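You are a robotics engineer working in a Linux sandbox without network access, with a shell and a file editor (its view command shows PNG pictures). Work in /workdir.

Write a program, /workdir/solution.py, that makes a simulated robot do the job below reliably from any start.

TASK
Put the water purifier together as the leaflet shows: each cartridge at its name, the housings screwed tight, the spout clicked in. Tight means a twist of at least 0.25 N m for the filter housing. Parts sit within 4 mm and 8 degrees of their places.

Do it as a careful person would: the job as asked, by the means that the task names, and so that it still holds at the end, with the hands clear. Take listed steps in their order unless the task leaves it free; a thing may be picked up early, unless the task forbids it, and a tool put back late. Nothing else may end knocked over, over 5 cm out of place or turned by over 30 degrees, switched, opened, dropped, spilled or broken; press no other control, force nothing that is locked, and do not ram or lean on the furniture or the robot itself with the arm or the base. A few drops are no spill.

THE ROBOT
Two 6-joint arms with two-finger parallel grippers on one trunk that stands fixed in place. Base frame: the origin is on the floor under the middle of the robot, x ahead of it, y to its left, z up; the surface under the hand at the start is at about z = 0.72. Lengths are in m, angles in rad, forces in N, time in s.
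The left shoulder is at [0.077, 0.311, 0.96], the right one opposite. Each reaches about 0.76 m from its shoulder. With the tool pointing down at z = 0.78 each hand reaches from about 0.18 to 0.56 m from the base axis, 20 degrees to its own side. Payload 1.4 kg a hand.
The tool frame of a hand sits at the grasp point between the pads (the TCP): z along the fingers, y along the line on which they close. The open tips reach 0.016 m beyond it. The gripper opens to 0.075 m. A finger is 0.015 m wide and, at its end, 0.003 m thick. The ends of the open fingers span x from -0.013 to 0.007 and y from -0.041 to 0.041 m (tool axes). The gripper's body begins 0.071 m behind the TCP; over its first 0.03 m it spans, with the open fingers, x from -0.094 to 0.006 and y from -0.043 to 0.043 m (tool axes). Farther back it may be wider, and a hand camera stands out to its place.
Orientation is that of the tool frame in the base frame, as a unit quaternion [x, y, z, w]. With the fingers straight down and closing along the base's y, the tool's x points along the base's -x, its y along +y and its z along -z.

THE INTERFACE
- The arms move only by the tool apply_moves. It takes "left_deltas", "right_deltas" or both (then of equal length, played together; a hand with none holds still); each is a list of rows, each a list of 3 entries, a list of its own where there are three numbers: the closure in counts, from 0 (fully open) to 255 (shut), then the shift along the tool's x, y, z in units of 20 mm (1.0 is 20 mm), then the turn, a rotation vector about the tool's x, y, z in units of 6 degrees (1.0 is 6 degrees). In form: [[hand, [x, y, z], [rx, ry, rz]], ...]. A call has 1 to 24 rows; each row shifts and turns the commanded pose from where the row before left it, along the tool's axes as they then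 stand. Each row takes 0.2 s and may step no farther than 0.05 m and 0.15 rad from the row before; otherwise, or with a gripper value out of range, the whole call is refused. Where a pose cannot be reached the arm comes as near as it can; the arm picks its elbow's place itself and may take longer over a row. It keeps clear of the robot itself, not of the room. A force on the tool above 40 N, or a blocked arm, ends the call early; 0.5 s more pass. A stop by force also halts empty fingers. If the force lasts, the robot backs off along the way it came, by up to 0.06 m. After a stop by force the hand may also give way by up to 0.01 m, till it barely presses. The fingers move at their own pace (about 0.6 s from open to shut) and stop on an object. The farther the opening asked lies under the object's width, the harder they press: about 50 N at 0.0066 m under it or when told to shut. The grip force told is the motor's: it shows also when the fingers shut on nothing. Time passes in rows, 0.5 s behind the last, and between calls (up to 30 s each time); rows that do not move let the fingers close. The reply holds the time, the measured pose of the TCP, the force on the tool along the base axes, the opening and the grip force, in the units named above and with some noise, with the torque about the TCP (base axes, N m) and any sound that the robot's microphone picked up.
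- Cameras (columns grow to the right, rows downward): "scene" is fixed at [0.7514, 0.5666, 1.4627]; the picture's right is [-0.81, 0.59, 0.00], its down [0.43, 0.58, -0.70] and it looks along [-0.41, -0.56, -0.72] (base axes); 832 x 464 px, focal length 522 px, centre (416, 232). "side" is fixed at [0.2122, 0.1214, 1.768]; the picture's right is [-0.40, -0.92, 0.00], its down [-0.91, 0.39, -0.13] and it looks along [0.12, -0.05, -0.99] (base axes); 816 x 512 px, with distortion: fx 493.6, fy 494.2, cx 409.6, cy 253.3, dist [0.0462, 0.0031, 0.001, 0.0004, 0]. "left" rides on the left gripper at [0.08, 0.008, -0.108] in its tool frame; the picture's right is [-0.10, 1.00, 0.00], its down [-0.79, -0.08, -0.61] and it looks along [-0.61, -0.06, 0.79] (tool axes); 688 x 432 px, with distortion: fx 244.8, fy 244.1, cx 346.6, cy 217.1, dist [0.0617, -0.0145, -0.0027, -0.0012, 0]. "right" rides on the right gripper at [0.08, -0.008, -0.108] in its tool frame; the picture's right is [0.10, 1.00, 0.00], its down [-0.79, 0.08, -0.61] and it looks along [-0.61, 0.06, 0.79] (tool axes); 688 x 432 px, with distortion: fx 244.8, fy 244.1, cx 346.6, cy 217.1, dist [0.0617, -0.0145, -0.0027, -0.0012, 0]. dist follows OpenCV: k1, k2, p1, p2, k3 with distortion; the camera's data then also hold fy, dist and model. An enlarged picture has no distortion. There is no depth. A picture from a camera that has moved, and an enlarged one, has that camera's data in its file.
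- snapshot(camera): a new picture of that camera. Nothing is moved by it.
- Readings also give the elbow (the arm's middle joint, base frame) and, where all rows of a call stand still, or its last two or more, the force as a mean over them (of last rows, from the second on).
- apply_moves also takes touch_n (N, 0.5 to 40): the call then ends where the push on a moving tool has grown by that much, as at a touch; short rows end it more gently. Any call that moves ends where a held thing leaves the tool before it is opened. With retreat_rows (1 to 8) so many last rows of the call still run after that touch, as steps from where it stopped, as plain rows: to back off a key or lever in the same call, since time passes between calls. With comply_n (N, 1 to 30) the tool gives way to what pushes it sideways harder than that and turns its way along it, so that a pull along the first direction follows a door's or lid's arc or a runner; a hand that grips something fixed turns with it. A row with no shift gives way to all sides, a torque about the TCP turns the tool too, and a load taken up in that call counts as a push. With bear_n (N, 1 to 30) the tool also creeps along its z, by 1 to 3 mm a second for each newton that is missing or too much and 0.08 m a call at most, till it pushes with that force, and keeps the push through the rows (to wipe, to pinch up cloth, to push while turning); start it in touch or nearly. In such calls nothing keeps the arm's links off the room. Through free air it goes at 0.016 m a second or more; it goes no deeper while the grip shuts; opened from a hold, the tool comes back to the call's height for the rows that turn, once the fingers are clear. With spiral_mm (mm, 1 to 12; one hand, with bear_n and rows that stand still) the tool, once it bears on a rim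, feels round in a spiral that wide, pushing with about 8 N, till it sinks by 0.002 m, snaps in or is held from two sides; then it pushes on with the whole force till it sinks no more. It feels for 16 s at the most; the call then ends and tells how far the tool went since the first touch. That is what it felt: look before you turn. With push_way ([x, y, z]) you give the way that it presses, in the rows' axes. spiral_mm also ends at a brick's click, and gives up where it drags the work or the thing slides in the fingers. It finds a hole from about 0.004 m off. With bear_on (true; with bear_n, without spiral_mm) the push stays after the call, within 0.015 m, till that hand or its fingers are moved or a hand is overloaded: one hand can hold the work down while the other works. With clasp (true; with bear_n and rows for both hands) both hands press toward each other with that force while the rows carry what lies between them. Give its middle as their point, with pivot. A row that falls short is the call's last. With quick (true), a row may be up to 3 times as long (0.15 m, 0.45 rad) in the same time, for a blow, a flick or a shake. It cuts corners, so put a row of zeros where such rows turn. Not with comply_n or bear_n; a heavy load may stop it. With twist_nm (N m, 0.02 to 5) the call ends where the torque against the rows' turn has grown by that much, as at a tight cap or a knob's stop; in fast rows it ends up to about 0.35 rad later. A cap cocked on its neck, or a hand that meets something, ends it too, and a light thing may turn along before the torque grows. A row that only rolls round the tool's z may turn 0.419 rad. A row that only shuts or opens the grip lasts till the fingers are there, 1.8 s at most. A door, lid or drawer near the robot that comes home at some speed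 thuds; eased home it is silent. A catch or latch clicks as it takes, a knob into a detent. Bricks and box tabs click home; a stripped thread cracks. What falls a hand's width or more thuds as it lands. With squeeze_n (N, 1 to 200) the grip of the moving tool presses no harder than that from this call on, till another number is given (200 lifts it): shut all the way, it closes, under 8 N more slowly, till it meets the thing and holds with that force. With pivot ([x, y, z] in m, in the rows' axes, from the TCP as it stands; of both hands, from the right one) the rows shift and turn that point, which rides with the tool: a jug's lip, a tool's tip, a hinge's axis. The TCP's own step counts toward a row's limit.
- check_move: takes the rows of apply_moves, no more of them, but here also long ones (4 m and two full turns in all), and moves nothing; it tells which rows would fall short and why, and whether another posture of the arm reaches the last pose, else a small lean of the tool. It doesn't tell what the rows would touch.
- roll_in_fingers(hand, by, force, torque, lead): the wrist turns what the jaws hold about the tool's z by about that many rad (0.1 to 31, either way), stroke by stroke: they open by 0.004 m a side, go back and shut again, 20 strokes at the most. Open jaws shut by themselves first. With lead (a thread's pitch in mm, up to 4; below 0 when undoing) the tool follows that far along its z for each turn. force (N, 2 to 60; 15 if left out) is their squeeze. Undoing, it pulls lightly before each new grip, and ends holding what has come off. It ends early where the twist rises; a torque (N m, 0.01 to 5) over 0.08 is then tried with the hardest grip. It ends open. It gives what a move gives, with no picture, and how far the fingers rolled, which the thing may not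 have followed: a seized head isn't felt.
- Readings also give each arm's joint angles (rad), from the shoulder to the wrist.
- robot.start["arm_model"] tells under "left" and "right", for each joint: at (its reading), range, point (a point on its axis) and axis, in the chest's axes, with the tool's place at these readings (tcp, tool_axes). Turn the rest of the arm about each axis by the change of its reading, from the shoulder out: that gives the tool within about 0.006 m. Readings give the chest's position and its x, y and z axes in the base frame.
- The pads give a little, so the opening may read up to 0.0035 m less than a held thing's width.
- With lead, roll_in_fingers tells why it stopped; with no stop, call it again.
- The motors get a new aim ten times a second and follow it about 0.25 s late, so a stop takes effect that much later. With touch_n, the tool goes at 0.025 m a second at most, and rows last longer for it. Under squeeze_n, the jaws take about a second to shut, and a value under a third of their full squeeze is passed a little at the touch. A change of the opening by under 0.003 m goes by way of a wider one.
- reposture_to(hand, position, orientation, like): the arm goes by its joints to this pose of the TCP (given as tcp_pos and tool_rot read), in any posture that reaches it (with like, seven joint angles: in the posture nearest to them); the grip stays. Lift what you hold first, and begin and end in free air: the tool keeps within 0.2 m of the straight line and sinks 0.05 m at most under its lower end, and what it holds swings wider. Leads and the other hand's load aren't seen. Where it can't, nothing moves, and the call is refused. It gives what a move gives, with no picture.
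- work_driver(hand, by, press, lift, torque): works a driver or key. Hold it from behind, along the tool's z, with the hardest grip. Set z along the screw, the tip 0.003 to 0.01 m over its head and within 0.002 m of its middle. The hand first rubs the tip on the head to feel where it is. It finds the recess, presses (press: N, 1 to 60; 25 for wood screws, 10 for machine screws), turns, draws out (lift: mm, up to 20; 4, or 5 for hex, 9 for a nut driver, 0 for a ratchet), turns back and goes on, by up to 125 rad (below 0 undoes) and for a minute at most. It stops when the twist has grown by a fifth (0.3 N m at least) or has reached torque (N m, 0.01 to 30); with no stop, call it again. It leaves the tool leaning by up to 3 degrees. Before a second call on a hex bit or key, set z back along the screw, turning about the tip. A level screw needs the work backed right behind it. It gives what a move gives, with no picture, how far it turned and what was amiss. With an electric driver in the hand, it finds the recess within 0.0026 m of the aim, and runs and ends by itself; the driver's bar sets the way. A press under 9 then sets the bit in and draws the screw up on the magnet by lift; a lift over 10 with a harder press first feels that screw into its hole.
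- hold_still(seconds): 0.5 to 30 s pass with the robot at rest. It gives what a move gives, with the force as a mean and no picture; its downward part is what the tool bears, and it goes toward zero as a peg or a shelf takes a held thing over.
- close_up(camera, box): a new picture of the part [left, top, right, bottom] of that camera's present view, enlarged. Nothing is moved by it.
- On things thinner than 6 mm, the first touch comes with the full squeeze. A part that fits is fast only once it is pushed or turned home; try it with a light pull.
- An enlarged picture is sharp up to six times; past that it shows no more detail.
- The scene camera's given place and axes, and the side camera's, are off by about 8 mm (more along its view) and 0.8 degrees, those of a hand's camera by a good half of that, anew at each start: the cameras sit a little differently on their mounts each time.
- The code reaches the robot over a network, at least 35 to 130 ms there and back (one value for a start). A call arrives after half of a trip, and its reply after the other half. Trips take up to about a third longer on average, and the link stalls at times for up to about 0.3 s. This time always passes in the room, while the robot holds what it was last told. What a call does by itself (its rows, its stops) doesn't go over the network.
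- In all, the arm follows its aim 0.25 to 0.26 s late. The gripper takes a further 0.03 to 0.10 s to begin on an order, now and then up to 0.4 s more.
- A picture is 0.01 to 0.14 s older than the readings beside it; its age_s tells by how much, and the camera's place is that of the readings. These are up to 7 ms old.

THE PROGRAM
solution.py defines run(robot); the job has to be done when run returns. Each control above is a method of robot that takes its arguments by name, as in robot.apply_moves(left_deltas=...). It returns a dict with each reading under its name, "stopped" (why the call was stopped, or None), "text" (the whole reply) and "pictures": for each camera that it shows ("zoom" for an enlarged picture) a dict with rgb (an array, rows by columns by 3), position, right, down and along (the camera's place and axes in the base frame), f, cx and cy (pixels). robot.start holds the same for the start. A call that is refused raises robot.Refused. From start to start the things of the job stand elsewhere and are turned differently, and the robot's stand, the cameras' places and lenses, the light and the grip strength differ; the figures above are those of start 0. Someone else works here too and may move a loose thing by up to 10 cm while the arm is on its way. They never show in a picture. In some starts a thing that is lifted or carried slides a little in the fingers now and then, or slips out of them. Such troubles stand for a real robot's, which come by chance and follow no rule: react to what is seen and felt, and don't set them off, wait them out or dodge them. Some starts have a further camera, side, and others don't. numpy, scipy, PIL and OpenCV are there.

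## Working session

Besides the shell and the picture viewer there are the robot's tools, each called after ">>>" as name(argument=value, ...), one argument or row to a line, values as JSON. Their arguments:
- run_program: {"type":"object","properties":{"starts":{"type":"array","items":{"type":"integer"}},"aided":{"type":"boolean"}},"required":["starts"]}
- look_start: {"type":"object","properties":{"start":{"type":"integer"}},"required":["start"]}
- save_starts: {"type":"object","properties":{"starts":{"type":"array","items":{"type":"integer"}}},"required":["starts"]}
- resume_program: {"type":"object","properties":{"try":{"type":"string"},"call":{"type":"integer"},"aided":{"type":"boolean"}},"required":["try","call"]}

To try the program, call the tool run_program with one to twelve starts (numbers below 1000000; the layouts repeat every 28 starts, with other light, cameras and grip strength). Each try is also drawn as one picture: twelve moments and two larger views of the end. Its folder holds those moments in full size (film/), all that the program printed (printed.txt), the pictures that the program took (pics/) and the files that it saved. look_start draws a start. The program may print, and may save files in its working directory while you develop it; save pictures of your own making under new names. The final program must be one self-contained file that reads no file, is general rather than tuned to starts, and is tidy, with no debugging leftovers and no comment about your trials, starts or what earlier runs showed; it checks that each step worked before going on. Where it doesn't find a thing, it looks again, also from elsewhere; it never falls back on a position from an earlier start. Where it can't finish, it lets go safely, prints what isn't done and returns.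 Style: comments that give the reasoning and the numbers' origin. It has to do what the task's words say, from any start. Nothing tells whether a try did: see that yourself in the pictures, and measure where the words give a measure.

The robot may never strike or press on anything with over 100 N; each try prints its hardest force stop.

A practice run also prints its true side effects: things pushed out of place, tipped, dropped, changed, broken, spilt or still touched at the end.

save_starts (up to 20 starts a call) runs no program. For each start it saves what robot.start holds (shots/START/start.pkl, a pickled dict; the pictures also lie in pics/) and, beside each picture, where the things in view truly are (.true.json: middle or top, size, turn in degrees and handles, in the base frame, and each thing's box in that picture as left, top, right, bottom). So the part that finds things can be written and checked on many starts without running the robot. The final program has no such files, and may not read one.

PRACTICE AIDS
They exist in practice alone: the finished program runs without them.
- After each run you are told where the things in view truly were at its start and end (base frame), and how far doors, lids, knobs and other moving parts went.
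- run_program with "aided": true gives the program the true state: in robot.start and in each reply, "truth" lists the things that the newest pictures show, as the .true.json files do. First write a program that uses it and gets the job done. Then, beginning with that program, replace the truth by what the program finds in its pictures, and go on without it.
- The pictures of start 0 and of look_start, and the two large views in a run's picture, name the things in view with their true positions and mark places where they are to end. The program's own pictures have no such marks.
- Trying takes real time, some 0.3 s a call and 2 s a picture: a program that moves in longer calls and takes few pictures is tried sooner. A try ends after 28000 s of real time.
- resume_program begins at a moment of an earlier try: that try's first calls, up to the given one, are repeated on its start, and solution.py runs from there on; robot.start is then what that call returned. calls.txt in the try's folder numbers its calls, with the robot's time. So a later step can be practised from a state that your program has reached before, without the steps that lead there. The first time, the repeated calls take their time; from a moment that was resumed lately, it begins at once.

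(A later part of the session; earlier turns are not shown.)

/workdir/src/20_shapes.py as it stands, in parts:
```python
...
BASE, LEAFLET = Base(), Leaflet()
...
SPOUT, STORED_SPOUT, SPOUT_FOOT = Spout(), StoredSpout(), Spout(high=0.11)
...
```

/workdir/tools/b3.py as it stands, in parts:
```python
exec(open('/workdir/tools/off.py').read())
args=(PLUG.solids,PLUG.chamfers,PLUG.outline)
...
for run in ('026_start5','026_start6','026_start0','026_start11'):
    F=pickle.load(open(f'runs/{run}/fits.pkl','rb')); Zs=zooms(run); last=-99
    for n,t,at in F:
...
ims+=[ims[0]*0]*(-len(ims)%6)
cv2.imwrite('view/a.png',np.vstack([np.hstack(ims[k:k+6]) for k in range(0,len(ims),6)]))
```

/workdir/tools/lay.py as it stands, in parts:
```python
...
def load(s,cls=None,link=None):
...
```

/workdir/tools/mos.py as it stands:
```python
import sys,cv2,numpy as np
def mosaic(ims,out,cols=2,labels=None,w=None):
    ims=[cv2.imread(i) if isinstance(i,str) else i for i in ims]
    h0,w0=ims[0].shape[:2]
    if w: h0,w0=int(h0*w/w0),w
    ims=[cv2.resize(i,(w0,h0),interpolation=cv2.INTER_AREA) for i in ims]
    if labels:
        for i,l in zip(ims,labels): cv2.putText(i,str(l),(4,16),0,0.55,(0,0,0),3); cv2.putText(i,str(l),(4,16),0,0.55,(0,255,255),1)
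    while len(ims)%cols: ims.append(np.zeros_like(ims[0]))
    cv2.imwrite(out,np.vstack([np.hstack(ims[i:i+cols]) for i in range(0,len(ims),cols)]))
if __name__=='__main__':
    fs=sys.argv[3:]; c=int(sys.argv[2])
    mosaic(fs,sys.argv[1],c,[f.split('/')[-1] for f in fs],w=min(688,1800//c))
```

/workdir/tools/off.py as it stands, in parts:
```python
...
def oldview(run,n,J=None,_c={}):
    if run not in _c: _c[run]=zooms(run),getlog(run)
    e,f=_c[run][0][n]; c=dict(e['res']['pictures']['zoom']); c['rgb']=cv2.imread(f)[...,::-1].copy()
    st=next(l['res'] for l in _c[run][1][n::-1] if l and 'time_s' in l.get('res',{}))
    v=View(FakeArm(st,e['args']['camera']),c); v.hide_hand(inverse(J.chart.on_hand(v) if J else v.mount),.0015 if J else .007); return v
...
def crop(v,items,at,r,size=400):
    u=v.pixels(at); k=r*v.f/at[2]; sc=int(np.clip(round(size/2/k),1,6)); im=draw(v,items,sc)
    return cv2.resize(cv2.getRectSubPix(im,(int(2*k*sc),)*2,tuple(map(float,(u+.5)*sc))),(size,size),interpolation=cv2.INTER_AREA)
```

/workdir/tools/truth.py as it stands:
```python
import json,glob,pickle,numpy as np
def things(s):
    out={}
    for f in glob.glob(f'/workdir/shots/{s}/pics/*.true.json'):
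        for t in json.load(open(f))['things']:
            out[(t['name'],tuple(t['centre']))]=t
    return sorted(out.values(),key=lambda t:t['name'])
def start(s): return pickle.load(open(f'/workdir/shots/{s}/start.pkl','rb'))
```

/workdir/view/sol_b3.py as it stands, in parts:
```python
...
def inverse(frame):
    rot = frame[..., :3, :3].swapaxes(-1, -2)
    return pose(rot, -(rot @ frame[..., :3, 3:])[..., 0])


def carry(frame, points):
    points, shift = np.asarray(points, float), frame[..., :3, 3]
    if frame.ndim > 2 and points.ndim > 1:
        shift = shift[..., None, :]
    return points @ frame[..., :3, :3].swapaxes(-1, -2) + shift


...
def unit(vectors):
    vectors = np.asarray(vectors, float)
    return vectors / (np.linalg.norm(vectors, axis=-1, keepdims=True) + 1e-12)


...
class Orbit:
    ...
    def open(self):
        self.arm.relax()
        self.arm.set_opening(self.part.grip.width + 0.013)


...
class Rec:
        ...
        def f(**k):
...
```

```bash
cd /workdir; cat tools/nt.sh; grep -v "observe\|surprise\|travel\|examine\|candidate\|leaflet\| turn \| settle" runs/028_start0/notes.txt | awk '/===== spout/{f=1} f' | cut -c1-130 | head -60
```

```text
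#!/bin/sh
# notes of a run between two call numbers
awk -v a=$2 -v b=$3 '$1+0>=a && $1+0<=b' /workdir/runs/$1/notes.txt | cut -c1-${4:-170}
155 ===== spout 348.1
155 PLAN spout 1.063 right 20 True [0.441 0.012 0.752] 1 0
163 gripped spout 0.0078 50.2
168 held spout (0.76 200 1.5 [-7.5  1.8  8.3  0.2  1.   0.3])
178 held spout (0.77 198 2.2 [ 2.4 25.1 -2.4  1.3 -0.4 -2. ])
178 ALIGN spout [ 0.8 -2.4  4.5] [0.1 1.4] 2
189 held spout (0.79 168 2.1 [ 0.5 -6.3 -0.3 -0.3 -0.4  0.2])
189 ALIGN spout [-1.   2.8  1. ] [-0.101 -0.273] 2
202 held spout (0.77 197 2 [ 1.2  3.5 -1.6  0.3 -0.  -0.1])
202 ALIGN spout [-0.4  0.6  2.5] [-0.09   0.264] 2
209 held spout (0.78 200 2.2 [-0.7 -4.   0.7 -0.5  0.3  0.5])
209 ALIGN spout [0.2 0.4 3.2] [-0.233  0.212] 2
210 PUSH spout 0.008 [-0.  -2.8 -2.3] [6.3 4.7 3.4]
224 held spout (0.77 198 2.5 [-0.1  4.   0.2 -0.2 -0.1 -0.4])
224 ALIGN spout [-0.4  1.7  3.9] [0.068 0.102] 2
232 held spout (0.78 200 2.2 [-0.6 -3.8  0.7  0.2 -0.   0.1])
232 ALIGN spout [-0.4  0.5  3.5] [-0.059  0.201] 2
244 held spout (0.78 199 2.3 [ 0.1  6.2 -0.2  0.7  0.2 -0.4])
244 ALIGN spout [-0.6 -0.6  2. ] [0.025 0.613] 2
253 held spout (0.81 208 2.1 [ 0.6 -4.7 -0.8 -0.8 -0.1  0.3])
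253 ALIGN spout [0.2 0.7 2.4] [ 0.081 -0.021] 2
266 held spout (0.79 204 2.7 [ 0.   7.   0.2  0.5 -0.1 -0.5])
266 ALIGN spout [-0.5 -0.5  2. ] [0.01  0.376] 2
268 held spout (0.78 203 2.6 [ 0.786 -0.119 -0.952 -0.037 -0.062 -0.047])
268 ALIGN spout [-0.1 -0.1  2. ] [-0.081  0.358] 2
269 PUSH spout 0.008 [  1.9  -1.4 -11.1] [7.2 5.9 1.5]
270 PUSH spout 0.0189 [  1.1  -1.  -17.7] [7.4 4.1 1.7]
271 SOUND (heard: snap)
271 PUSH spout 0.001 [-2.   0.7 -4.1] [-3.4 -3.5  2.3]
279 SITS spout [ 2.4 -3.2 -2.3] [0.487 0.131]
283 SITS spout [-3.6 -1.5 -5.6] [1.9 0.2]
283 PLAN spout 1.373 right 25 True [0.437 0.016 0.752] 1 0
290 gripped spout 0.008 49.7
291 SOUND (heard: pop)
295 held spout (0.8 207 2.6 [ -3.5 -21.3   5.2   0.2   0.8   2.5])
308 held spout (0.76 202 2.1 [-0.7 46.1  1.7  2.1 -0.7 -3.7])
308 ALIGN spout [-0.6 -2.7  5.2] [-0.1  2.6] 2
318 held spout (0.81 214 1.3 [  0.6 -18.5  -1.6  -1.   -0.    1.4])
318 ALIGN spout [-0.8  2.4  1.6] [ 0.1 -1.2] 2
323 held spout (0.79 209 1.1 [ 0.35  -0.718 -0.685 -0.139 -0.017 -0.01 ])
323 ALIGN spout [0.5 0.5 1.1] [-0.168 -0.86 ] 2
330 held spout (0.79 209 1.1 [-0.4  3.7  0.6  0.2  0.2 -0.2])
330 ALIGN spout [-0.53  -0.238  0.924] [-0.011 -0.533] 2
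332 held spout (0.79 207 1.1 [-0.3 -3.5  0.2 -0.   0.2  0.4])
332 ALIGN spout [-0.455  0.088  0.755] [-0.034 -0.783] 2
333 held spout (0.79 206 1.2 [ 0.  -1.9 -0.  -0.2  0.   0.1])
333 ALIGN spout [-0.443  0.273  0.663] [-0.041 -0.885] 2
341 held spout (0.82 213 1.7 [ 0.2  4.9  0.1  0.2 -0.2 -0.5])
341 ALIGN spout [ 1.4 -2.   3.5] [0.087 0.127] 2
345 held spout (0.79 208 1.4 [-0.7 -6.8  0.7 -0.1  0.1  0.3])
345 ALIGN spout [-0.3  0.5  3.7] [ 0.423 -0.631] 2
346 PUSH spout 0.008 [-3.5 -2.  -3.3] [6.2 2.8 8.2]
353 held spout (0.83 218 1.3 [ 0.   3.2 -0.1  0.3  0.1 -0.1])
353 ALIGN spout [-0.9  0.8  2.3] [ 0.082 -0.088] 2
356 held spout (0.8 210 1.5 [ 0.8 -4.1 -1.  -0.4 -0.2  0.3])
356 ALIGN spout [-0.   0.1  2.1] [-0.054 -0.152] 2
357 PUSH spout 0.008 [-3.1 -1.6 -4.6] [4.4 2.7 9.9]
358 PUSH spout 0.0189 [-3.3 -1.  -5. ] [ 4.7  1.7 12.3]
359 PUSH spout 0.0189 [-3.9 -2.2 -6.9] [-2.6 -1.  12.4]
365 held spout (0.78 204 2.1 [-0.6  2.3  1.   0.2  0.2  0. ])
```

```bash
cd /workdir; tools/nt.sh 028_start0 268 284 150; for s in 1 5 8 10 12; do echo == $s; awk '/===== spout/{f=1} f' runs/028_start$s/notes.txt | grep "PLAN\|PUSH\|SOUND\|SITS\|YAW\|SWIVEL\|TROUBLE" | cut -c1-100 | awk '{printf "%s; ", $0} END{print ""}' | sed 's/ spout//g; s/  */ /g' | cut -c1-1500; done
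```

```text
268 held spout (0.78 203 2.6 [ 0.786 -0.119 -0.952 -0.037 -0.062 -0.047])
268 observe base (0.94 64)
268   surprise 1 shift [ 0.9 -0.1  1.1]
268 ALIGN spout [-0.1 -0.1  2. ] [-0.081  0.358] 2
269 PUSH spout 0.008 [  1.9  -1.4 -11.1] [7.2 5.9 1.5]
270 PUSH spout 0.0189 [  1.1  -1.  -17.7] [7.4 4.1 1.7]
271 SOUND (heard: snap)
271 PUSH spout 0.001 [-2.   0.7 -4.1] [-3.4 -3.5  2.3]
275 observe base (0.68 52)
275   surprise 11.4 shift [-0.4  1.5 -3.5]
275 observe spout (0.58 126)
275 examine spout ((0.5831 1 0 -12)) 1 [0.436 0.016 0.872] [-0. -0.  1.]
275 travel right 1 1 1 [ 0.3 -0.4  1. ]
276 travel left 1 1 1 [0.3 0.  1. ]
279 observe base (0.74 159)
279   surprise 3.9 shift [ 0.1 -2.  -0.8]
279 observe spout (0.76 238)
279 examine spout ((0.7601 1 0 -13)) 1 [0.437 0.016 0.872] [-0.  0.  1.]
279 SITS spout [ 2.4 -3.2 -2.3] [0.487 0.131]
279 travel left 1 1 1 [0.3 0.4 1. ]
281 travel right 1 1 1 [ 0.4 -0.1  1. ]
283 observe base (1 51)
283   surprise 6 shift [ 0.2  0.4 -1.5]
283 observe spout (0.8 127)
283   surprise 6.4 shift [-4.3 -6.1 -2.3]
283 SITS spout [-3.6 -1.5 -5.6] [1.9 0.2]
283 PLAN spout 1.373 right 25 True [0.437 0.016 0.752] 1 0
283 travel right 1 1 1 [ 0.432 -0.017  0.964]
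== 1
194 PLAN 0.5492 right 20 True [ 0.435 -0.088 0.752] 1 0; 231 PUSH 0.008 [-2.4 -1.7 -1.6] [2.2 0.5 9.6]; 253 PUSH 0.008 [-0.7 -0.3 -8.3] [1.7 0.8 1.8]; 254 PUSH 0.0189 [ 0.5 -1.6 -18.3] [-0.2 1.4 1.5]; 255 SOUND (heard: snap); 255 PUSH 0.001 [-0.5 0.8 -1. ] [5.5 1.5 5.2]; 259 SITS [-0.1 -1.3 0.2] [0.26 0.099]; 259 SITS [-0.1 -1.3 0.2] [0.261 0.096]; 259 SPOUT YAW -0.989; 
== 5
142 PLAN 2.536 right 20 True [0.29 0.094 0.752] 1 0; 166 PUSH 0.008 [-0.3 -3.3 -1.1] [4.2 5.8 3.7]; 177 PUSH 0.008 [-0.9 -3.9 -2.5] [ 2.3 3.9 11.9]; 190 PUSH 0.008 [-1.3 -2.4 -1.1] [ 3. 3. 11.8]; 206 PUSH 0.008 [-2.2 -2.2 -0.4] [4.9 5.4 3.8]; 227 PUSH 0.008 [-2.1 -1.8 -1.3] [ 2.4 2.9 10.6]; 249 PUSH 0.008 [-2.1 -1.3 -1. ] [3.2 2.7 7.6]; 250 TROUBLE the does not go in; 251 PLAN 2.746 right 20 True [0.289 0.095 0.752] 1 0; 265 PUSH 0.008 [ 0.9 -1.9 -11.2] [-0.3 1.5 1.9]; 266 PUSH 0.0189 [ 0.7 -1.9 -18.7] [0. 0.5 4.3]; 267 SOUND (heard: snap); 267 PUSH 0.001 [ 0.4 -1.2 -1.7] [0.8 1.9 6.6]; 271 SITS [ 0.4 -1.2 -0.3] [0.3 1.2]; 271 SITS [-1.2 0.5 -0.3] [ 0.7 -1.1]; 271 SPOUT YAW -134.1; 271 SWIVEL left 2 134.1; 280 SOUND (heard: pop); 287 SITS [-0.142 -0.041 0.371] [-0.4 -1.9]; 287 SITS [-0.142 -0.042 0.371] [-0.4 -1.9]; 287 SPOUT YAW 1.301; 
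== 8
167 PLAN 0.413 right 20 True [ 0.441 -0.026 0.752] 1 0; 199 PUSH 0.008 [-1.8 -2.3 -3.9] [6.3 6.5 4.1]; 216 PUSH 0.008 [-0.5 -1.4 -4.9] [2.8 2.8 5.3]; 217 PUSH 0.0189 [-0.5 -1.4 -6.1] [ 1.9 2.6 14.2]; 218 PUSH 0.0189 [-1.2 -0.8 -7.1] [ 1.9 1.5 16.2]; 232 PUSH 0.008 [-1.4 -0.9 -4. ] [5.4 4.5 3.6]; 245 PUSH 0.008 [-2.5 -0.6 -5.4] [2.4 1.2 8.8]; 246 PUSH 0.0189 [-1.9 -1. -5.9] [ 1.5 1.9 13.9]; 247 PUSH 0.0189 [-2.1 -0.8 -6.8] [ 2. 2.6 17.7]; 276 PUSH 0.008 [-2.8 -1. -4.2] [6.3 3.9 3. ]; 277 PUSH 0.0189 [-1.4 -3.3 -6.4] [ 1.6 2.1 13.7]; 278 PUSH 0.0189 [-3.4 -0.2 -6.9] [ 1.4 0.2 15.9]; 288 PUSH 0.008 [-2. -2.8 -5.7] [0.3 0.8 7.6]; 289 PUSH 0.0189 [-1.8 -2.8 -6.2] [ 1. 0.9 12.5]; 290 SOUND (heard: snap); 290 PUSH 0.0189 [ -1. -1.1 -24.3] [0.4 0.7 8. ]; 294 SITS [ 0.2 -0.6 -1.5] [0.266 0.618]; 294 SITS [ 0.2 -0.6 -1.5] [0.258 0.622]; 294 SPOUT YAW -0.04221; 
== 10
185 PLAN 2.019 right 25 True [0.492 0.029 0.752] 1 0; 262 PUSH 0.008 [ -0.9 1.1 -10.1] [7.4 5.5 0.9]; 263 PUSH 0.0189 [ 1.4 -1.5 -17.8] [6.6 6. 1.9]; 264 PUSH 0.001 [-1.9 0.4 -2.5] [ 1.4 -0.5 4. ]; 265 SOUND (heard: snap); 265 PUSH 0.001 [-0.2 -2.1 -6.3] [-4.6 -2.9 7.8]; 269 SITS [ 1.7 -0.9 1. ] [0.29 0.519]; 269 SITS [ 1.4 -1.4 1. ] [0.418 0.423]; 269 SPOUT YAW -15.5; 269 SWIVEL right 13 15.5; 272 TROUBLE the base is not where it was; 272 SPOUT YAW -15.5; 272 SWIVEL right 11 15.5; 275 TROUBLE the base is not where it was; 298 SPOUT YAW -15.5; 298 SWIVEL right 7 15.5; 312 SOUND (heard: pop); 316 SITS [-0.2 0.7 -1.4] [ 0.377 -0.434]; 316 SITS [-0.2 0.7 -1.4] [ 0.375 -0.436]; 316 SPOUT YAW -0.8221; 
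== 12
221 PLAN 0.3997 right 20 True [ 0.526 -0.246 0.752] 1 0; 224 TROUBLE stopped in row 4 (right hand): the held thing left the tool; the commanded pose is now t; 224 PLAN 1.248 right 20 True [ 0.526 -0.246 0.752] 1 0; 257 PUSH 0.008 [ -0.5 0.8 -11.1] [ 6.9 -0.2 -0.1]; 258 PUSH 0.0189 [ -0.5 0.5 -16.8] [7.2 0.8 1.4]; 259 SOUND (heard: snap); 259 PUSH 0.001 [-1.7 0.4 -3.3] [2. 0.4 9.6]; 263 SITS [ -0.1 6.6 -10.7] [-0.189 -0.357]; 265 SITS [-0.8 1. -8.4] [-0.091 0.454]; 268 SITS [-0. -0.2 -1. ] [-0.168 0.204]; 268 SPOUT YAW 1.714; 
```

```bash
cd /workdir; export OMP_NUM_THREADS=1; cat > tools/b4.py <<'EOF'
exec(open('/workdir/tools/off.py').read())
ims=[]
for a in sys.argv[1:]:
    run,ns=a.split(':'); F=pickle.load(open(f'runs/{run}/fits.pkl','rb'))
    for n in map(int,ns.split(',')):
        n=max(f[0] for f in F if f[0]<=n and 'held' in f[1]); v=oldview(run,n)
        at=[f[2] for f in F if f[0]==n and 'held' in f[1]][-1]; b=[f[2] for f in F if f[0]==n and 'observe base' in f[1]]
        im=crop(v,[(SPOUT_FOOT,at)]+[(BASE,x) for x in b[:1]],carry(at,Z*.015),.028,345); cv2.putText(im,f'{run[4:]} {n}',(4,14),0,.5,(0,0,255),1); ims.append(im)
        if b: print(run,n,'foot on base',(carry(inverse(b[0]),at[:3,3])-[*BASE.socket,BASE.socket_top])*1e3,'sight',inverse(b[0])[:3,:3]@unit(at[:3,3]))
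ims+=[ims[0]*0]*(-len(ims)%4)
cv2.imwrite('view/a.png',np.vstack([np.hstack(ims[k:k+4]) for k in range(0,len(ims),4)]))
EOF
python3 tools/b4.py 028_start5:166,177,190,265 028_start8:199,216,232,288 028_start0:210,269 028_start1:231,253
```

```text
028_start5 165 foot on base [-0.6   0.02  4.68] sight [ 0.46 -0.11 -0.88]
028_start5 176 foot on base [-0.64 -0.03  4.51] sight [ 0.47 -0.11 -0.87]
028_start5 189 foot on base [-1.65  0.41  4.68] sight [ 0.47 -0.11 -0.87]
028_start5 264 foot on base [-0.09  0.54  2.72] sight [ 0.36 -0.32 -0.88]
028_start8 198 foot on base [-0.2  -0.3   2.55] sight [-0.04  0.45 -0.89]
028_start8 215 foot on base [ 0.08 -0.22  2.92] sight [-0.04  0.46 -0.89]
028_start8 231 foot on base [-0.14 -1.38  4.45] sight [-0.05  0.46 -0.89]
028_start8 287 foot on base [0.03 2.16 3.66] sight [-0.05  0.47 -0.88]
028_start0 209 foot on base [0.25 0.19 3.47] sight [ 0.21  0.42 -0.88]
028_start0 268 foot on base [-0.18 -0.23  2.48] sight [ 0.22  0.41 -0.89]
028_start1 230 foot on base [-0.02  0.37  3.24] sight [-0.03  0.47 -0.88]
028_start1 252 foot on base [-0.04 -0.12  2.88] sight [-0.03  0.47 -0.88]
```

View /workdir/view/a.png

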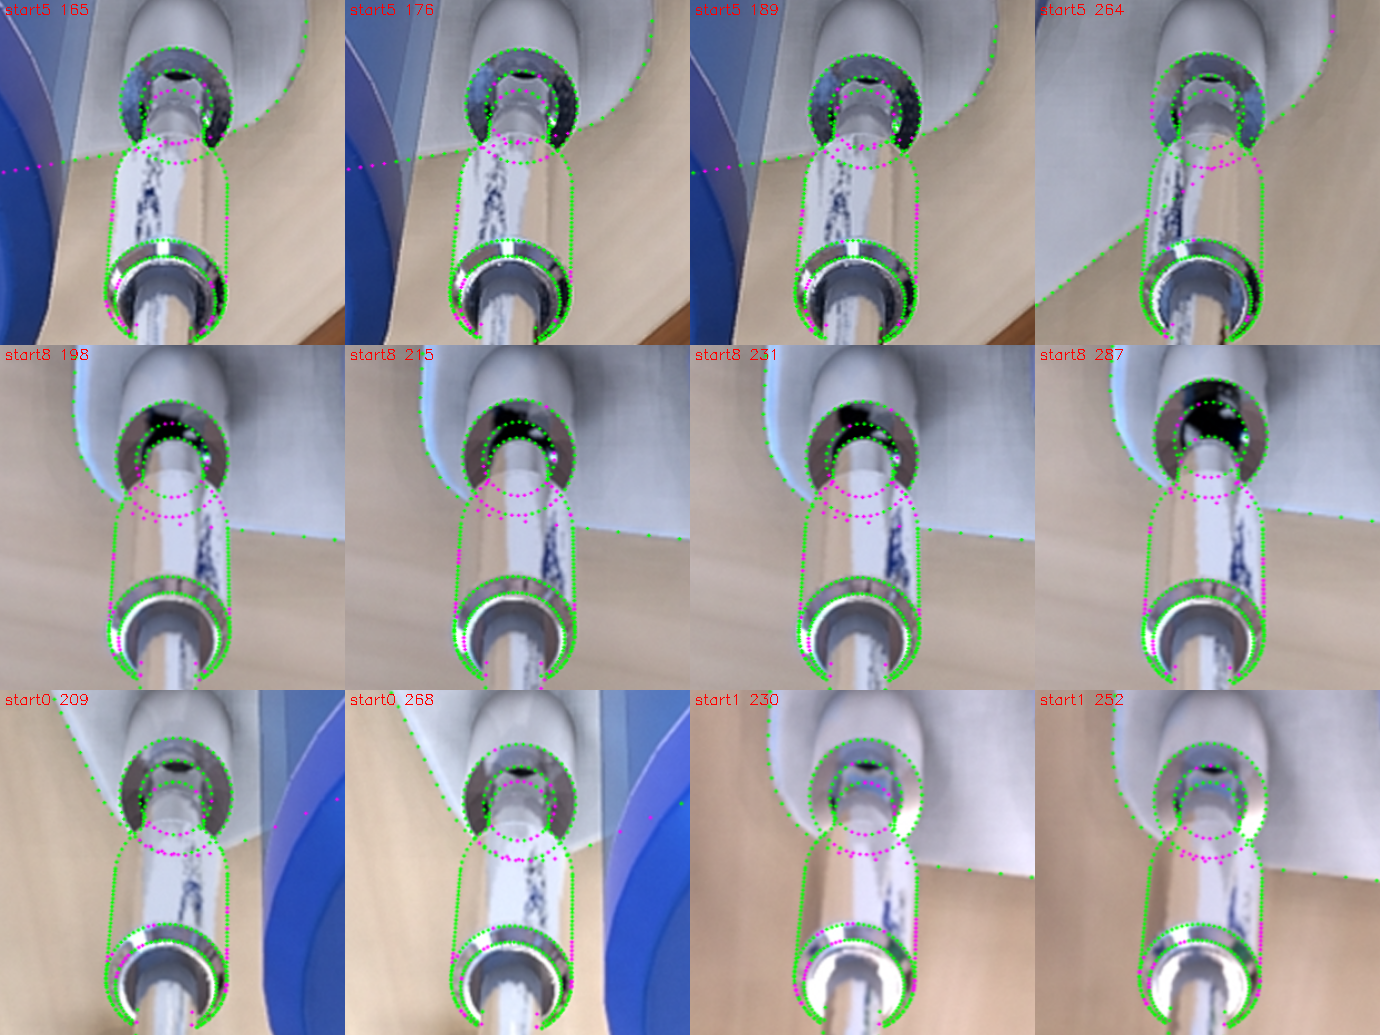

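```bash
cd /workdir; cat > tools/calls.py <<'EOF'
import pickle,sys,numpy as np
np.set_printoptions(precision=1,suppress=True,linewidth=200)
L=pickle.load(open(f'/workdir/runs/{sys.argv[1]}/log.pkl','rb'))
for l in L[int(sys.argv[2]):int(sys.argv[3])+1]:
    a=l.get('args',{}); r=l.get('res',{}); h=a.get('hand') or a.get('camera') or ('left' if 'left_deltas' in a else 'right')
    if l['name']=='close_up': print(l['n'],'pic',h); continue
    rows=a.get(h+'_deltas',[])
    print(l['n'],l['name'][:5],h,len(rows),rows[-1][0] if rows else '',{k:v for k,v in a.items() if k in('quick','squeeze_n')} or '',np.array(r[h+'_tcp_pos'])*1e3,'F',np.array(r[h+'_wrist_force']),'T',r[h+'_torque'],round(r[h+'_opening']*1e3,1),r.get('heard') or '',(r.get('stopped') or '')[:60])
EOF
python3 tools/calls.py 028_start5 264 286; python3 tools/calls.py 028_start10 306 315; tools/nt.sh 028_start10 269 276 120
```

```text
264 pic right
265 apply right 6 255  [296.7 102.7 914.8] F [-0.3  1.5  1.9] T [-0.03, -0.01, -0.04] 7.6  
266 apply right 5 255  [296.8 103.1 907.2] F [0.  0.5 4.3] T [-0.14, -0.01, 0.03] 7.6  
267 apply right 3 255  [296.6 103.4 906.4] F [0.8 1.9 6.6] T [-0.4, 0.1, 0.02] 7.6 snap 
268 apply right 1 255  [297.  103.7 907.2] F [ 0.4  1.  -0.6] T [-0.21, 0.07, 0.0] 7.6  
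269 apply right 2 190 {'squeeze_n': 200} [296.5 104.1 907.4] F [1.3 0.2 0.3] T [0.03, -0.02, 0.0] 19.0  
270 apply right 10 190  [301.1  74.7 977.5] F [ 0.3  0.2 -2.4] T [0.04, -0.09, -0.07] 19.0  
271 pic right
272 apply right 24 190  [ 313.8 -420.9 1008.1] F [ 4.6 -1.9  3.2] T [0.08, -0.07, 0.07] 19.0  
273 apply left 20 184  [294.  111.4 975.4] F [ 0.5 -0.6  1.7] T [0.09, 0.06, 0.07] 20.7  
274 repos left 0   [294.3 111.9 975.5] F [ 0.4 -0.4 -0.8] T [0.01, 0.0, -0.01] 20.7  
275 pic left
276 apply left 12 184  [294.3  93.7 913.6] F [1.1 0.1 3.6] T [0.07, 0.05, -0.05] 20.7  
277 apply left 5 184  [295.3  92.1 901.4] F [0.  1.2 2.1] T [0.08, 0.06, 0.01] 20.7  
278 apply left 2 184 {'quick': True} [296.1  91.8 901.8] F [ 0.5 -0.9  0. ] T [0.0, 0.0, -0.03] 20.7  
279 apply left 2 255 {'squeeze_n': 50} [296.4  91.8 901.7] F [ 0.7 -0.1  0.3] T [-0.04, 0.2, -0.05] 7.9  
280 apply left 24 255  [294.   93.1 904.4] F [ 2.2 -1.3 -0.5] T [0.07, 0.09, -0.09] 7.9 pop 
281 apply left 24 255  [291.2  92.1 904.3] F [ 1.7 -1.  -0.9] T [-0.06, 0.0, -0.08] 7.9  
282 apply left 24 255  [289.   90.  903.9] F [ 0.4 -0.6 -0.1] T [-0.07, -0.06, -0.07] 7.9  
283 apply left 12 255  [288.8  89.4 904.3] F [-0.5  0.1 -1. ] T [-0.09, -0.01, -0.05] 7.9  
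284 apply left 1 255  [288.8  88.3 904.1] F [-0.9  0.8  0.1] T [-0.01, -0.01, 0.0] 7.9  
285 apply left 2 184 {'squeeze_n': 200} [289.1  88.4 904.1] F [-1.   0.3  0. ] T [0.01, -0.01, -0.04] 20.8  
286 apply left 10 184  [280.2  78.3 976.6] F [ 1.3  0.7 -2.5] T [-0.02, -0.02, -0.09] 20.8  
306 apply right 2 184 {'quick': True} [495.2  45.3 908.5] F [ 2.2  0.8 -0.5] T [0.0, 0.01, -0.01] 21.2  
307 apply right 2 184 {'quick': True} [494.2  45.9 914.4] F [3.9 2.3 1.6] T [-0.02, 0.02, 0.01] 21.2  
308 apply right 2 184 {'quick': True} [496.3  46.4 910.3] F [5.7 4.5 1.4] T [-0.04, 0.03, 0.03] 21.2  
309 apply right 2 184 {'quick': True} [495.   45.8 908.3] F [-5.6 -3.8 -1.5] T [0.04, -0.05, 0.02] 21.2  
310 apply right 2 184 {'quick': True} [495.6  45.7 910.7] F [3.3 2.6 0.4] T [-0.02, 0.03, -0.02] 21.2  
311 apply right 2 255 {'squeeze_n': 50} [494.1  46.4 909.2] F [2.9 1.8 1.3] T [0.02, 0.02, 0.01] 8.1  
312 apply right 10 255  [494.6  45.2 909.5] F [-8.9 -5.5 -3.3] T [0.0, -0.04, -0.1] 8.1 pop 
313 apply right 1 255  [494.4  45.8 911. ] F [-1.4 -1.6 -0.3] T [0.01, -0.03, 0.0] 8.1  
314 apply right 2 184 {'squeeze_n': 200} [494.2  46.2 911. ] F [-1.8 -0.6 -1. ] T [-0.03, -0.05, 0.01] 20.8  
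315 apply right 10 184  [477.3  21.1 979.4] F [ 1.6  1.5 -1.7] T [-0.02, -0.08, -0.03] 20.8  
269 observe base None
269 observe spout (0.8 206)
269 examine spout ((0.7981 1 0 -50)) 1 [0.492 0.029 0.872] [-0. -0.  1.]
269 SITS spout [ 1.7 -0.9  1. ] [0.29  0.519]
269 SITS spout [ 1.4 -1.4  1. ] [0.418 0.423]
269 wall 825 robot 586
269 ===== swivel 491.4
269 SPOUT YAW -15.5
269 SWIVEL right 13 15.5
269 travel right 1 2 1 [ 0.446 -0.008  0.949]
272 observe base None
272 TROUBLE the base is not where it was
272 SPOUT YAW -15.5
272 SWIVEL right 11 15.5
272 travel right 1 2 1 [0.49  0.028 0.976]
275 observe base None
275 TROUBLE the base is not where it was
275 travel right 1 1 1 [ 0.3 -0.4  1. ]
```

```bash
cd /workdir; wc -l src/*.py; ls runs | tail -15; cat tools/mk.sh; cat exp/short.py
```

```text
   122 src/00_head.py
   275 src/10_arm.py
   376 src/20_shapes.py
   200 src/30_view.py
   166 src/40_map.py
   168 src/50_find.py
    99 src/60_room.py
    89 src/70_parts.py
   172 src/80_eyes.py
   103 src/82_hands.py
   196 src/84_survey.py
   143 src/86_plan.py
   165 src/87_carry.py
   165 src/88_fit.py
   148 src/89_turn.py
    88 src/90_job.py
  2675 total
026_start0
026_start11
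026_start5
026_start6
027_start0
028_start0
028_start1
028_start10
028_start12
028_start2
028_start3
028_start4
028_start5
028_start7
028_start8
#!/bin/sh
cd /workdir; cat src/*.py tools/harness.py exp/$1.py > solution.py; python3 -m py_compile solution.py
class Cap(BaseException): pass
def guarded(robot,body,wall=3600,troubles=6):
    import traceback
    robot=Rec(robot); J=Job(Link(robot)); P=Job.persist; C=Link.call
    def persist(s,step,*a):
        try: return P(s,step,*a)
        finally: robot.save()
    def call(s,name,**k):
        if _tm.time()-robot.t0>wall or sum(' TROUBLE ' in t for t in _NOTES)>troubles: raise Cap()
        return C(s,name,**k)
    Job.persist=persist; Link.call=call
    try: body(J)
    except Cap: note('CAP'); print('CAP')
    except Exception: note('CRASH',traceback.format_exc()); print(traceback.format_exc())
    finally: robot.save(); print('time',J.link.readings['time_s'],'calls',len(robot.log),_NOTES[-1],'cpu',round(_tm.process_time()))
def short(J):
    def steps():
        if not J.base.mark: return []
        S=[]; lying=lambda p:p.mark and not stands(p.mark.pose); seat=lambda n,h:upright(*BASE.necks[n],h)
        cs=[n for n in range(3) if lying(J.cartridges[n])]; ps=[p for p in J.plugs if lying(p)][:1]; hs=[p for p in J.housings if lying(p)][:2]
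        if ps and not cs: cs=[2]
        S+=[('cart %d'%n,J.install,J.cartridges[n:n+1],seat(n,CARTRIDGE_SEAT),J.put_cartridge) for n in cs]
        S+=[('plug',J.install,[p],seat(cs[0],PLUG_SEAT),J.put_plug) for p in ps]
        S+=[('housing',J.install,[p] if hs else J.housings,seat(2-k,THREAD_START),J.put_housing) for k,p in enumerate(hs or [0])]
        if not hs and not cs: S.append(('tighten',J.tighten,seat(2,THREAD_START)))
        st=upright(*BASE.socket,SPOUT_SEAT)
        return S+[("spout",J.install,[J.spout],st,J.put_spout),("swivel",J.swivel,st)]
    J.steps=steps; J.work()
def run(robot): guarded(robot,short,1700,3)
```

```bash
cd /workdir; cat src/10_arm.py
```

```text
# ---------------------------------------------------------------- the arms
# Link lengths and joint ranges are those of robot.start["arm_model"]. The joints are: swing,
# shoulder, elbow, wrist pitch, wrist yaw, roll (the third of the seven readings is a dummy).

SIDE = {"left": 1, "right": -1}
LOW = np.array([-2.583, -1.536, 0.035, -1.536, 0.035, -2.059])
HIGH = np.array([3.019, 2.059, 3.054, 1.536, 3.107, 2.059])
UPPER_ARM, FOREARM, WRIST_LINK = 0.264, np.array([0.245, 0, 0.06]), 0.074
WRIST_TO_TCP = np.array([0.044, 0, 0.1663])
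TOOL_AT_REST = about_y(math.pi / 2)
# A joint acts as a spring (N m/rad, from its lag under a known load) with dry friction: it comes
# to rest about this far (rad) behind its aim, and farther for each N m that it bears.
STIFFNESS = np.array([80.0, 80, 80, 10, 10, 10])
FRICTION_LAG = np.array([0.006, 0.0075, 0.0065, 0.017, 0.016, 0.014])
LOAD_LAG = np.array([0, 0.0023, 0.0023, 0.008, 0, 0])
FULL_OPENING = 0.075


def shoulder(side):
    return np.array([0.06, 0.3 * side, 0.96])


def forward(side, q):
    """Tool pose, and a point on and the direction of each joint's axis."""
    q = np.moveaxis(q, -1, 0)
    swung, pitch = about_z(-side * q[0]), q[1] + q[2] - math.pi / 2
    top = shoulder(side) + 0.02 * swung[..., 0]
    elbow = top + (swung @ about_y(q[1]))[..., 2] * UPPER_ARM
    cuff = elbow + swung @ about_y(pitch) @ FOREARM
    bent = swung @ about_y(pitch + q[3])
    wrist = cuff + WRIST_LINK * bent[..., 0]
    turned = bent @ about_z(side * (q[4] - math.pi / 2))
    rot = turned @ about_x(-side * q[5]) @ TOOL_AT_REST
    across = swung[..., 1]
    return (pose(rot, wrist + rot @ WRIST_TO_TCP),
            np.stack([top - 0.02 * swung[..., 0], top, elbow, cuff, wrist, wrist], -2),
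            np.stack([-side * swung[..., 2], across, across, across, side * bent[..., 2], -side * turned[..., 0]], -2))


def backward(side, tool):
    """Joint angles for a tool pose with the elbow up; a pose too far away gives a straight elbow."""
    x, y, z = np.moveaxis(carry(tool, -WRIST_TO_TCP) - shoulder(side), -1, 0)
    swung = np.arctan2(y, x)
    local = about_z(-swung) @ tool[..., :3, :3] @ TOOL_AT_REST.T
    yaw = np.arcsin(np.clip(local[..., 1, 0], -1, 1))
    pitch, roll = np.arctan2(-local[..., 2, 0], local[..., 0, 0]), np.arctan2(-local[..., 1, 2], local[..., 1, 1])
    out, up = np.hypot(x, y) - 0.02 - WRIST_LINK * np.cos(pitch), z + WRIST_LINK * np.sin(pitch)
    fore = length(FOREARM)
    bend = np.arccos(np.clip((out * out + up * up - UPPER_ARM ** 2 - fore ** 2) / (2 * UPPER_ARM * fore), -1, 1))
    lift = np.arctan2(out, up) - np.arctan2(fore * np.sin(bend), UPPER_ARM + fore * np.cos(bend))
    elbow = bend + math.atan2(FOREARM[2], FOREARM[0])
    return np.stack([-side * swung, lift, elbow, pitch - lift - elbow + math.pi / 2,
                     math.pi / 2 + side * yaw, -side * roll], -1)


def jacobian(side, q, point=None):
    """Turn (rows 0 to 2) and shift (rows 3 to 5) of a point on the tool for each joint."""
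    tool, origins, axes = forward(side, q)
    point = tool[:3, 3] if point is None else point
    return np.vstack([axes.T, cross(axes, point - origins).T])


def gravity_torque(side, q):
    """From rough link masses (kg); what is fitted to it makes up for their error."""
    tool, origins, axes = forward(side, q)
    centres = np.concatenate([(origins[..., 1:5, :] + origins[..., 2:6, :]) / 2, carry(tool, [[-0.04, 0, -0.11]])], -2)
    masses = np.array([1.2, 1.0, 0.45, 0.4, 0.6]) * (np.arange(1, 6) >= np.arange(6)[:, None])
    levers = masses @ centres - masses.sum(1)[:, None] * origins
    return (cross(levers, -9.81 * Z) * axes).sum(-1)


def leeway(q):
    """Distance (rad) to the nearest joint limit; a nearly straight elbow counts as one."""
    return np.minimum(np.minimum(q - LOW, HIGH - q).min(-1), q[..., 2] - 0.45)


class Arm:
    """Moves one arm by joint angles, leading each joint by its friction lag."""

    def __init__(self, link, name):
        self.link, self.name, self.side = link, name, SIDE[name]
        self.closure = 0
        self.aim = self.q
        self.lag_up, self.lag_down = FRICTION_LAG.copy(), -FRICTION_LAG
        self.pulse_boost = np.zeros((2, 6))
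        link.arms.append(self)

    def reading(self, what):
        return self.link.readings[self.name + "_" + what]

    @property
    def opening(self):
        return self.reading("opening")

    @property
    def q(self):
        """The joint readings have three decimals, the TCP four: refine the one by the other."""
        q = np.delete(self.reading("joint angles"), 2)
        shift = jacobian(self.side, q)[3:]
        error = self.reading("tcp_pos") - forward(self.side, q)[0][:3, 3]
        return q + shift.T @ np.linalg.solve(shift @ shift.T + 0.03 * np.eye(3), error)

    def slack(self):
        """Offset of the aim at which friction holds a joint equally well both ways."""
        return (self.lag_up + self.lag_down) / 2

    def load_lag(self, q):
        return LOAD_LAG * np.abs(gravity_torque(self.side, q))

    def friction(self, q):
        """How far the aim must lie from that offset for the joints to slide."""
        return (self.lag_up - self.lag_down) / 2 + self.load_lag(q)

    def rows(self, aims):
        rows, here = [], forward(self.side, self.aim)[0]
        for aim in aims:
            there = forward(self.side, aim)[0]
            step = inverse(here) @ there
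            rows.append([self.closure, (step[:3, 3] / 0.02).tolist(), (turn_vector(step) / math.radians(6)).tolist()])
            here = there
        return rows

    def stride(self, a, b):
        step = difference(forward(self.side, a)[0], forward(self.side, b)[0])
        return length(step[3:]), length(step[:3])

    def lead(self, path, pace, force=None):
        """Aims, one a row, that take the joints along the path and make the tool exert the force."""
        here = self.q
        dense = []
        for a, b in zip([here] + list(path), path):
            far, turned = self.stride(a, b)
            count = max(1, math.ceil(max(far / pace, turned / min(0.12, 5 * pace), np.abs(b - a).max() / 0.2)))
            dense += [a + (b - a) * (k + 1) / count for k in range(count)]
        if pace > 0.01:
            # Ease out, so that inertia does not carry the joints past their usual lag.
            before = dense[-2] if len(dense) > 1 else here
            dense[-1:] = [before + (dense[-1] - before) * share for share in (0.55, 0.85, 1)]
        way = np.clip((self.aim - here - self.slack()) / self.friction(here), -0.5, 0.5)
        aims, last = [], self.aim
        for k, q in enumerate(dense):
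            ahead = dense[min(k + 3, len(dense) - 1)] - (dense[k - 1] if k else here)
            way = np.where(np.abs(ahead) > 0.0015, np.sign(ahead), way)
            aim = q + self.slack() + way * self.friction(q)
            if force is not None:
                aim = aim + jacobian(self.side, q)[3:].T @ force / STIFFNESS
            aims += self.ramp(last, aim)
            last = aims[-1]
        return aims

    def ramp(self, start, aim):
        """Aims from start to aim that keep within the 0.05 m and 0.15 rad of a row."""
        aim = np.clip(aim, LOW + 0.005, HIGH - 0.005)
        for count in itertools.count(1):
            aims = [start + (aim - start) * (k + 1) / count for k in range(count)]
            if all(far < 0.049 and turned < 0.147 for far, turned in map(self.stride, [start] + aims, aims)):
                return aims

    def follow(self, path, pace=0.036, force=None, rest=2, **options):
        """Go through a list of joint vectors, at most pace (m) a row."""
        start = self.q
        aims = self.lead(path, pace, force)
        self.link.play({self: aims + aims[-1:] * rest}, **options)
        if force is None and rest:
            self.learn_lag(path[-1] - (path[-2] if len(path) > 1 else start))

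    def learn_lag(self, last_step):
        """Friction differs between arms, so follow the lag of joints that have just slid."""
        q = self.q
        for known, way in ((self.lag_up, 1), (self.lag_down, -1)):
            lag = self.aim - q - way * self.load_lag(q)
            slid = (way * last_step > 0.02) & (np.abs(lag - known) < 0.012)
            known[slid] += 0.3 * (lag - known)[slid]

    def settle(self, goal, point, way, tolerance, tries=12):
        """Bring a point in the tool frame onto the line along way on which the joints goal have it.

        Under a steady aim a joint breaks loose with a jump of 5 to 10 mrad, some mm at the tool. A
        pulse of one row moves it by as little as 1 mrad and leaves no tension behind. The wrist
        answers pulses most evenly, so it does the last millimetres alone.
        """
        sideways, goal, extra = np.eye(3) - np.outer(way, way), goal.copy(), np.zeros(6)
        for _ in range(tries):
            q = self.q
            effect = jacobian(self.side, q, carry(forward(self.side, q)[0], point))
            turned, error = np.split(effect @ (goal - q), 2)
            off = length(sideways @ error)
            if abs(error @ way) > 0.002 or length(turned) > 0.035 or off > 0.005:
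                step = np.where(np.abs(goal - q) > 0.003, goal - q, 0)
            elif off > tolerance:
                wrist, step = sideways @ effect[3:, 3:5], np.zeros(6)
                step[3:5] = np.linalg.solve(wrist.T @ wrist + 0.001 * np.eye(2), wrist.T @ error)
                step[np.abs(step) < min(0.001, np.abs(step).max() / 2)] = 0
            else:
                return
            if np.abs(step).max() > 0.02:
                self.follow([q + step + extra])
                extra = np.clip(extra + 0.6 * (q + step - self.q) * (np.abs(step) > 0.01), -0.03, 0.03)
            else:
                self.pulse(np.clip(step, -0.01, 0.01))
                if not step[0]:
                    # The swing joint's motor drifts within its backlash while the arm stays.
                    goal[0] += self.q[0] - q[0]

    def pulse(self, step):
        q, way = self.q, np.sign(step)
        half, which = self.friction(q), ((way > 0).astype(int), np.arange(6))
        size = half * (1.55 + self.pulse_boost[which]) + 1.7 * np.abs(step)
        rest = q + self.slack()
        self.link.play({self: [rest + way * size, rest + 0.5 * step]}, quick=True)
        short = (np.abs(step) - way * (self.q - q)) * np.abs(way)
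        self.pulse_boost[which] = np.clip(self.pulse_boost[which] + np.clip(short / half, -0.25, 0.25), -0.4, 1.0)

    def relax(self):
        """Take the tension out of the joints without moving them."""
        self.link.play({self: self.ramp(self.aim, self.q + self.slack())})

    def ask_opening(self, opening):
        """The fingers go to this opening during the next move."""
        self.closure = int(round(255 * (1 - min(opening, FULL_OPENING) / FULL_OPENING)))

    def set_opening(self, opening, squeeze=200):
        self.ask_opening(opening)
        self.link.play({self: [self.aim] * 2}, squeeze_n=squeeze)

    def resync(self):
        """Rows are relative, so the aim drifts, and a stop resets it; reposture_to sets it absolutely."""
        q = self.q
        tool = forward(self.side, q)[0]
        vector = turn_vector(tool)
        angle = length(vector)
        with contextlib.suppress(Trouble):
            self.link.call("reposture_to", hand=self.name, position=tool[:3, 3].tolist(),
                           orientation=[*(unit(vector) * math.sin(angle / 2)), math.cos(angle / 2)],
                           like=np.insert(q, 2, 0).tolist())
            self.aim = q


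class Stopped(Trouble):
    """A move ended before its last row."""


class Link:
    """The connection to the robot and its newest readings."""

    def __init__(self, robot):
        self.robot, self.readings, self.heard, self.arms = robot, robot.start, "", []

    def call(self, name, **arguments):
        try:
            reply = getattr(self.robot, name)(**arguments)
        except self.robot.Refused as refusal:
            raise Trouble(f"the robot refused {name}: {refusal}") from refusal
        if "time_s" in reply:
            self.readings = reply
        self.heard += str(reply.get("heard") or "")
        return reply

    def play(self, aims, **options):
        """Play a list of aims for one arm or for both."""
        count = max(map(len, aims.values()))
        aims = {arm: own + own[-1:] * (count - len(own)) for arm, own in aims.items()}
        for first in range(0, count, 24):
            part = {arm: own[first:first + 24] for arm, own in aims.items()}
            reply = self.call("apply_moves", **{arm.name + "_deltas": arm.rows(own) for arm, own in part.items()},
                              **options)
            for arm, own in part.items():
                arm.aim = own[-1]
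            if reply["stopped"] or "out of reach" in reply["text"]:
                for arm in self.arms:
                    arm.aim = arm.q
                    arm.resync()
                raise Stopped(reply["stopped"] or "a pose was out of reach")
```

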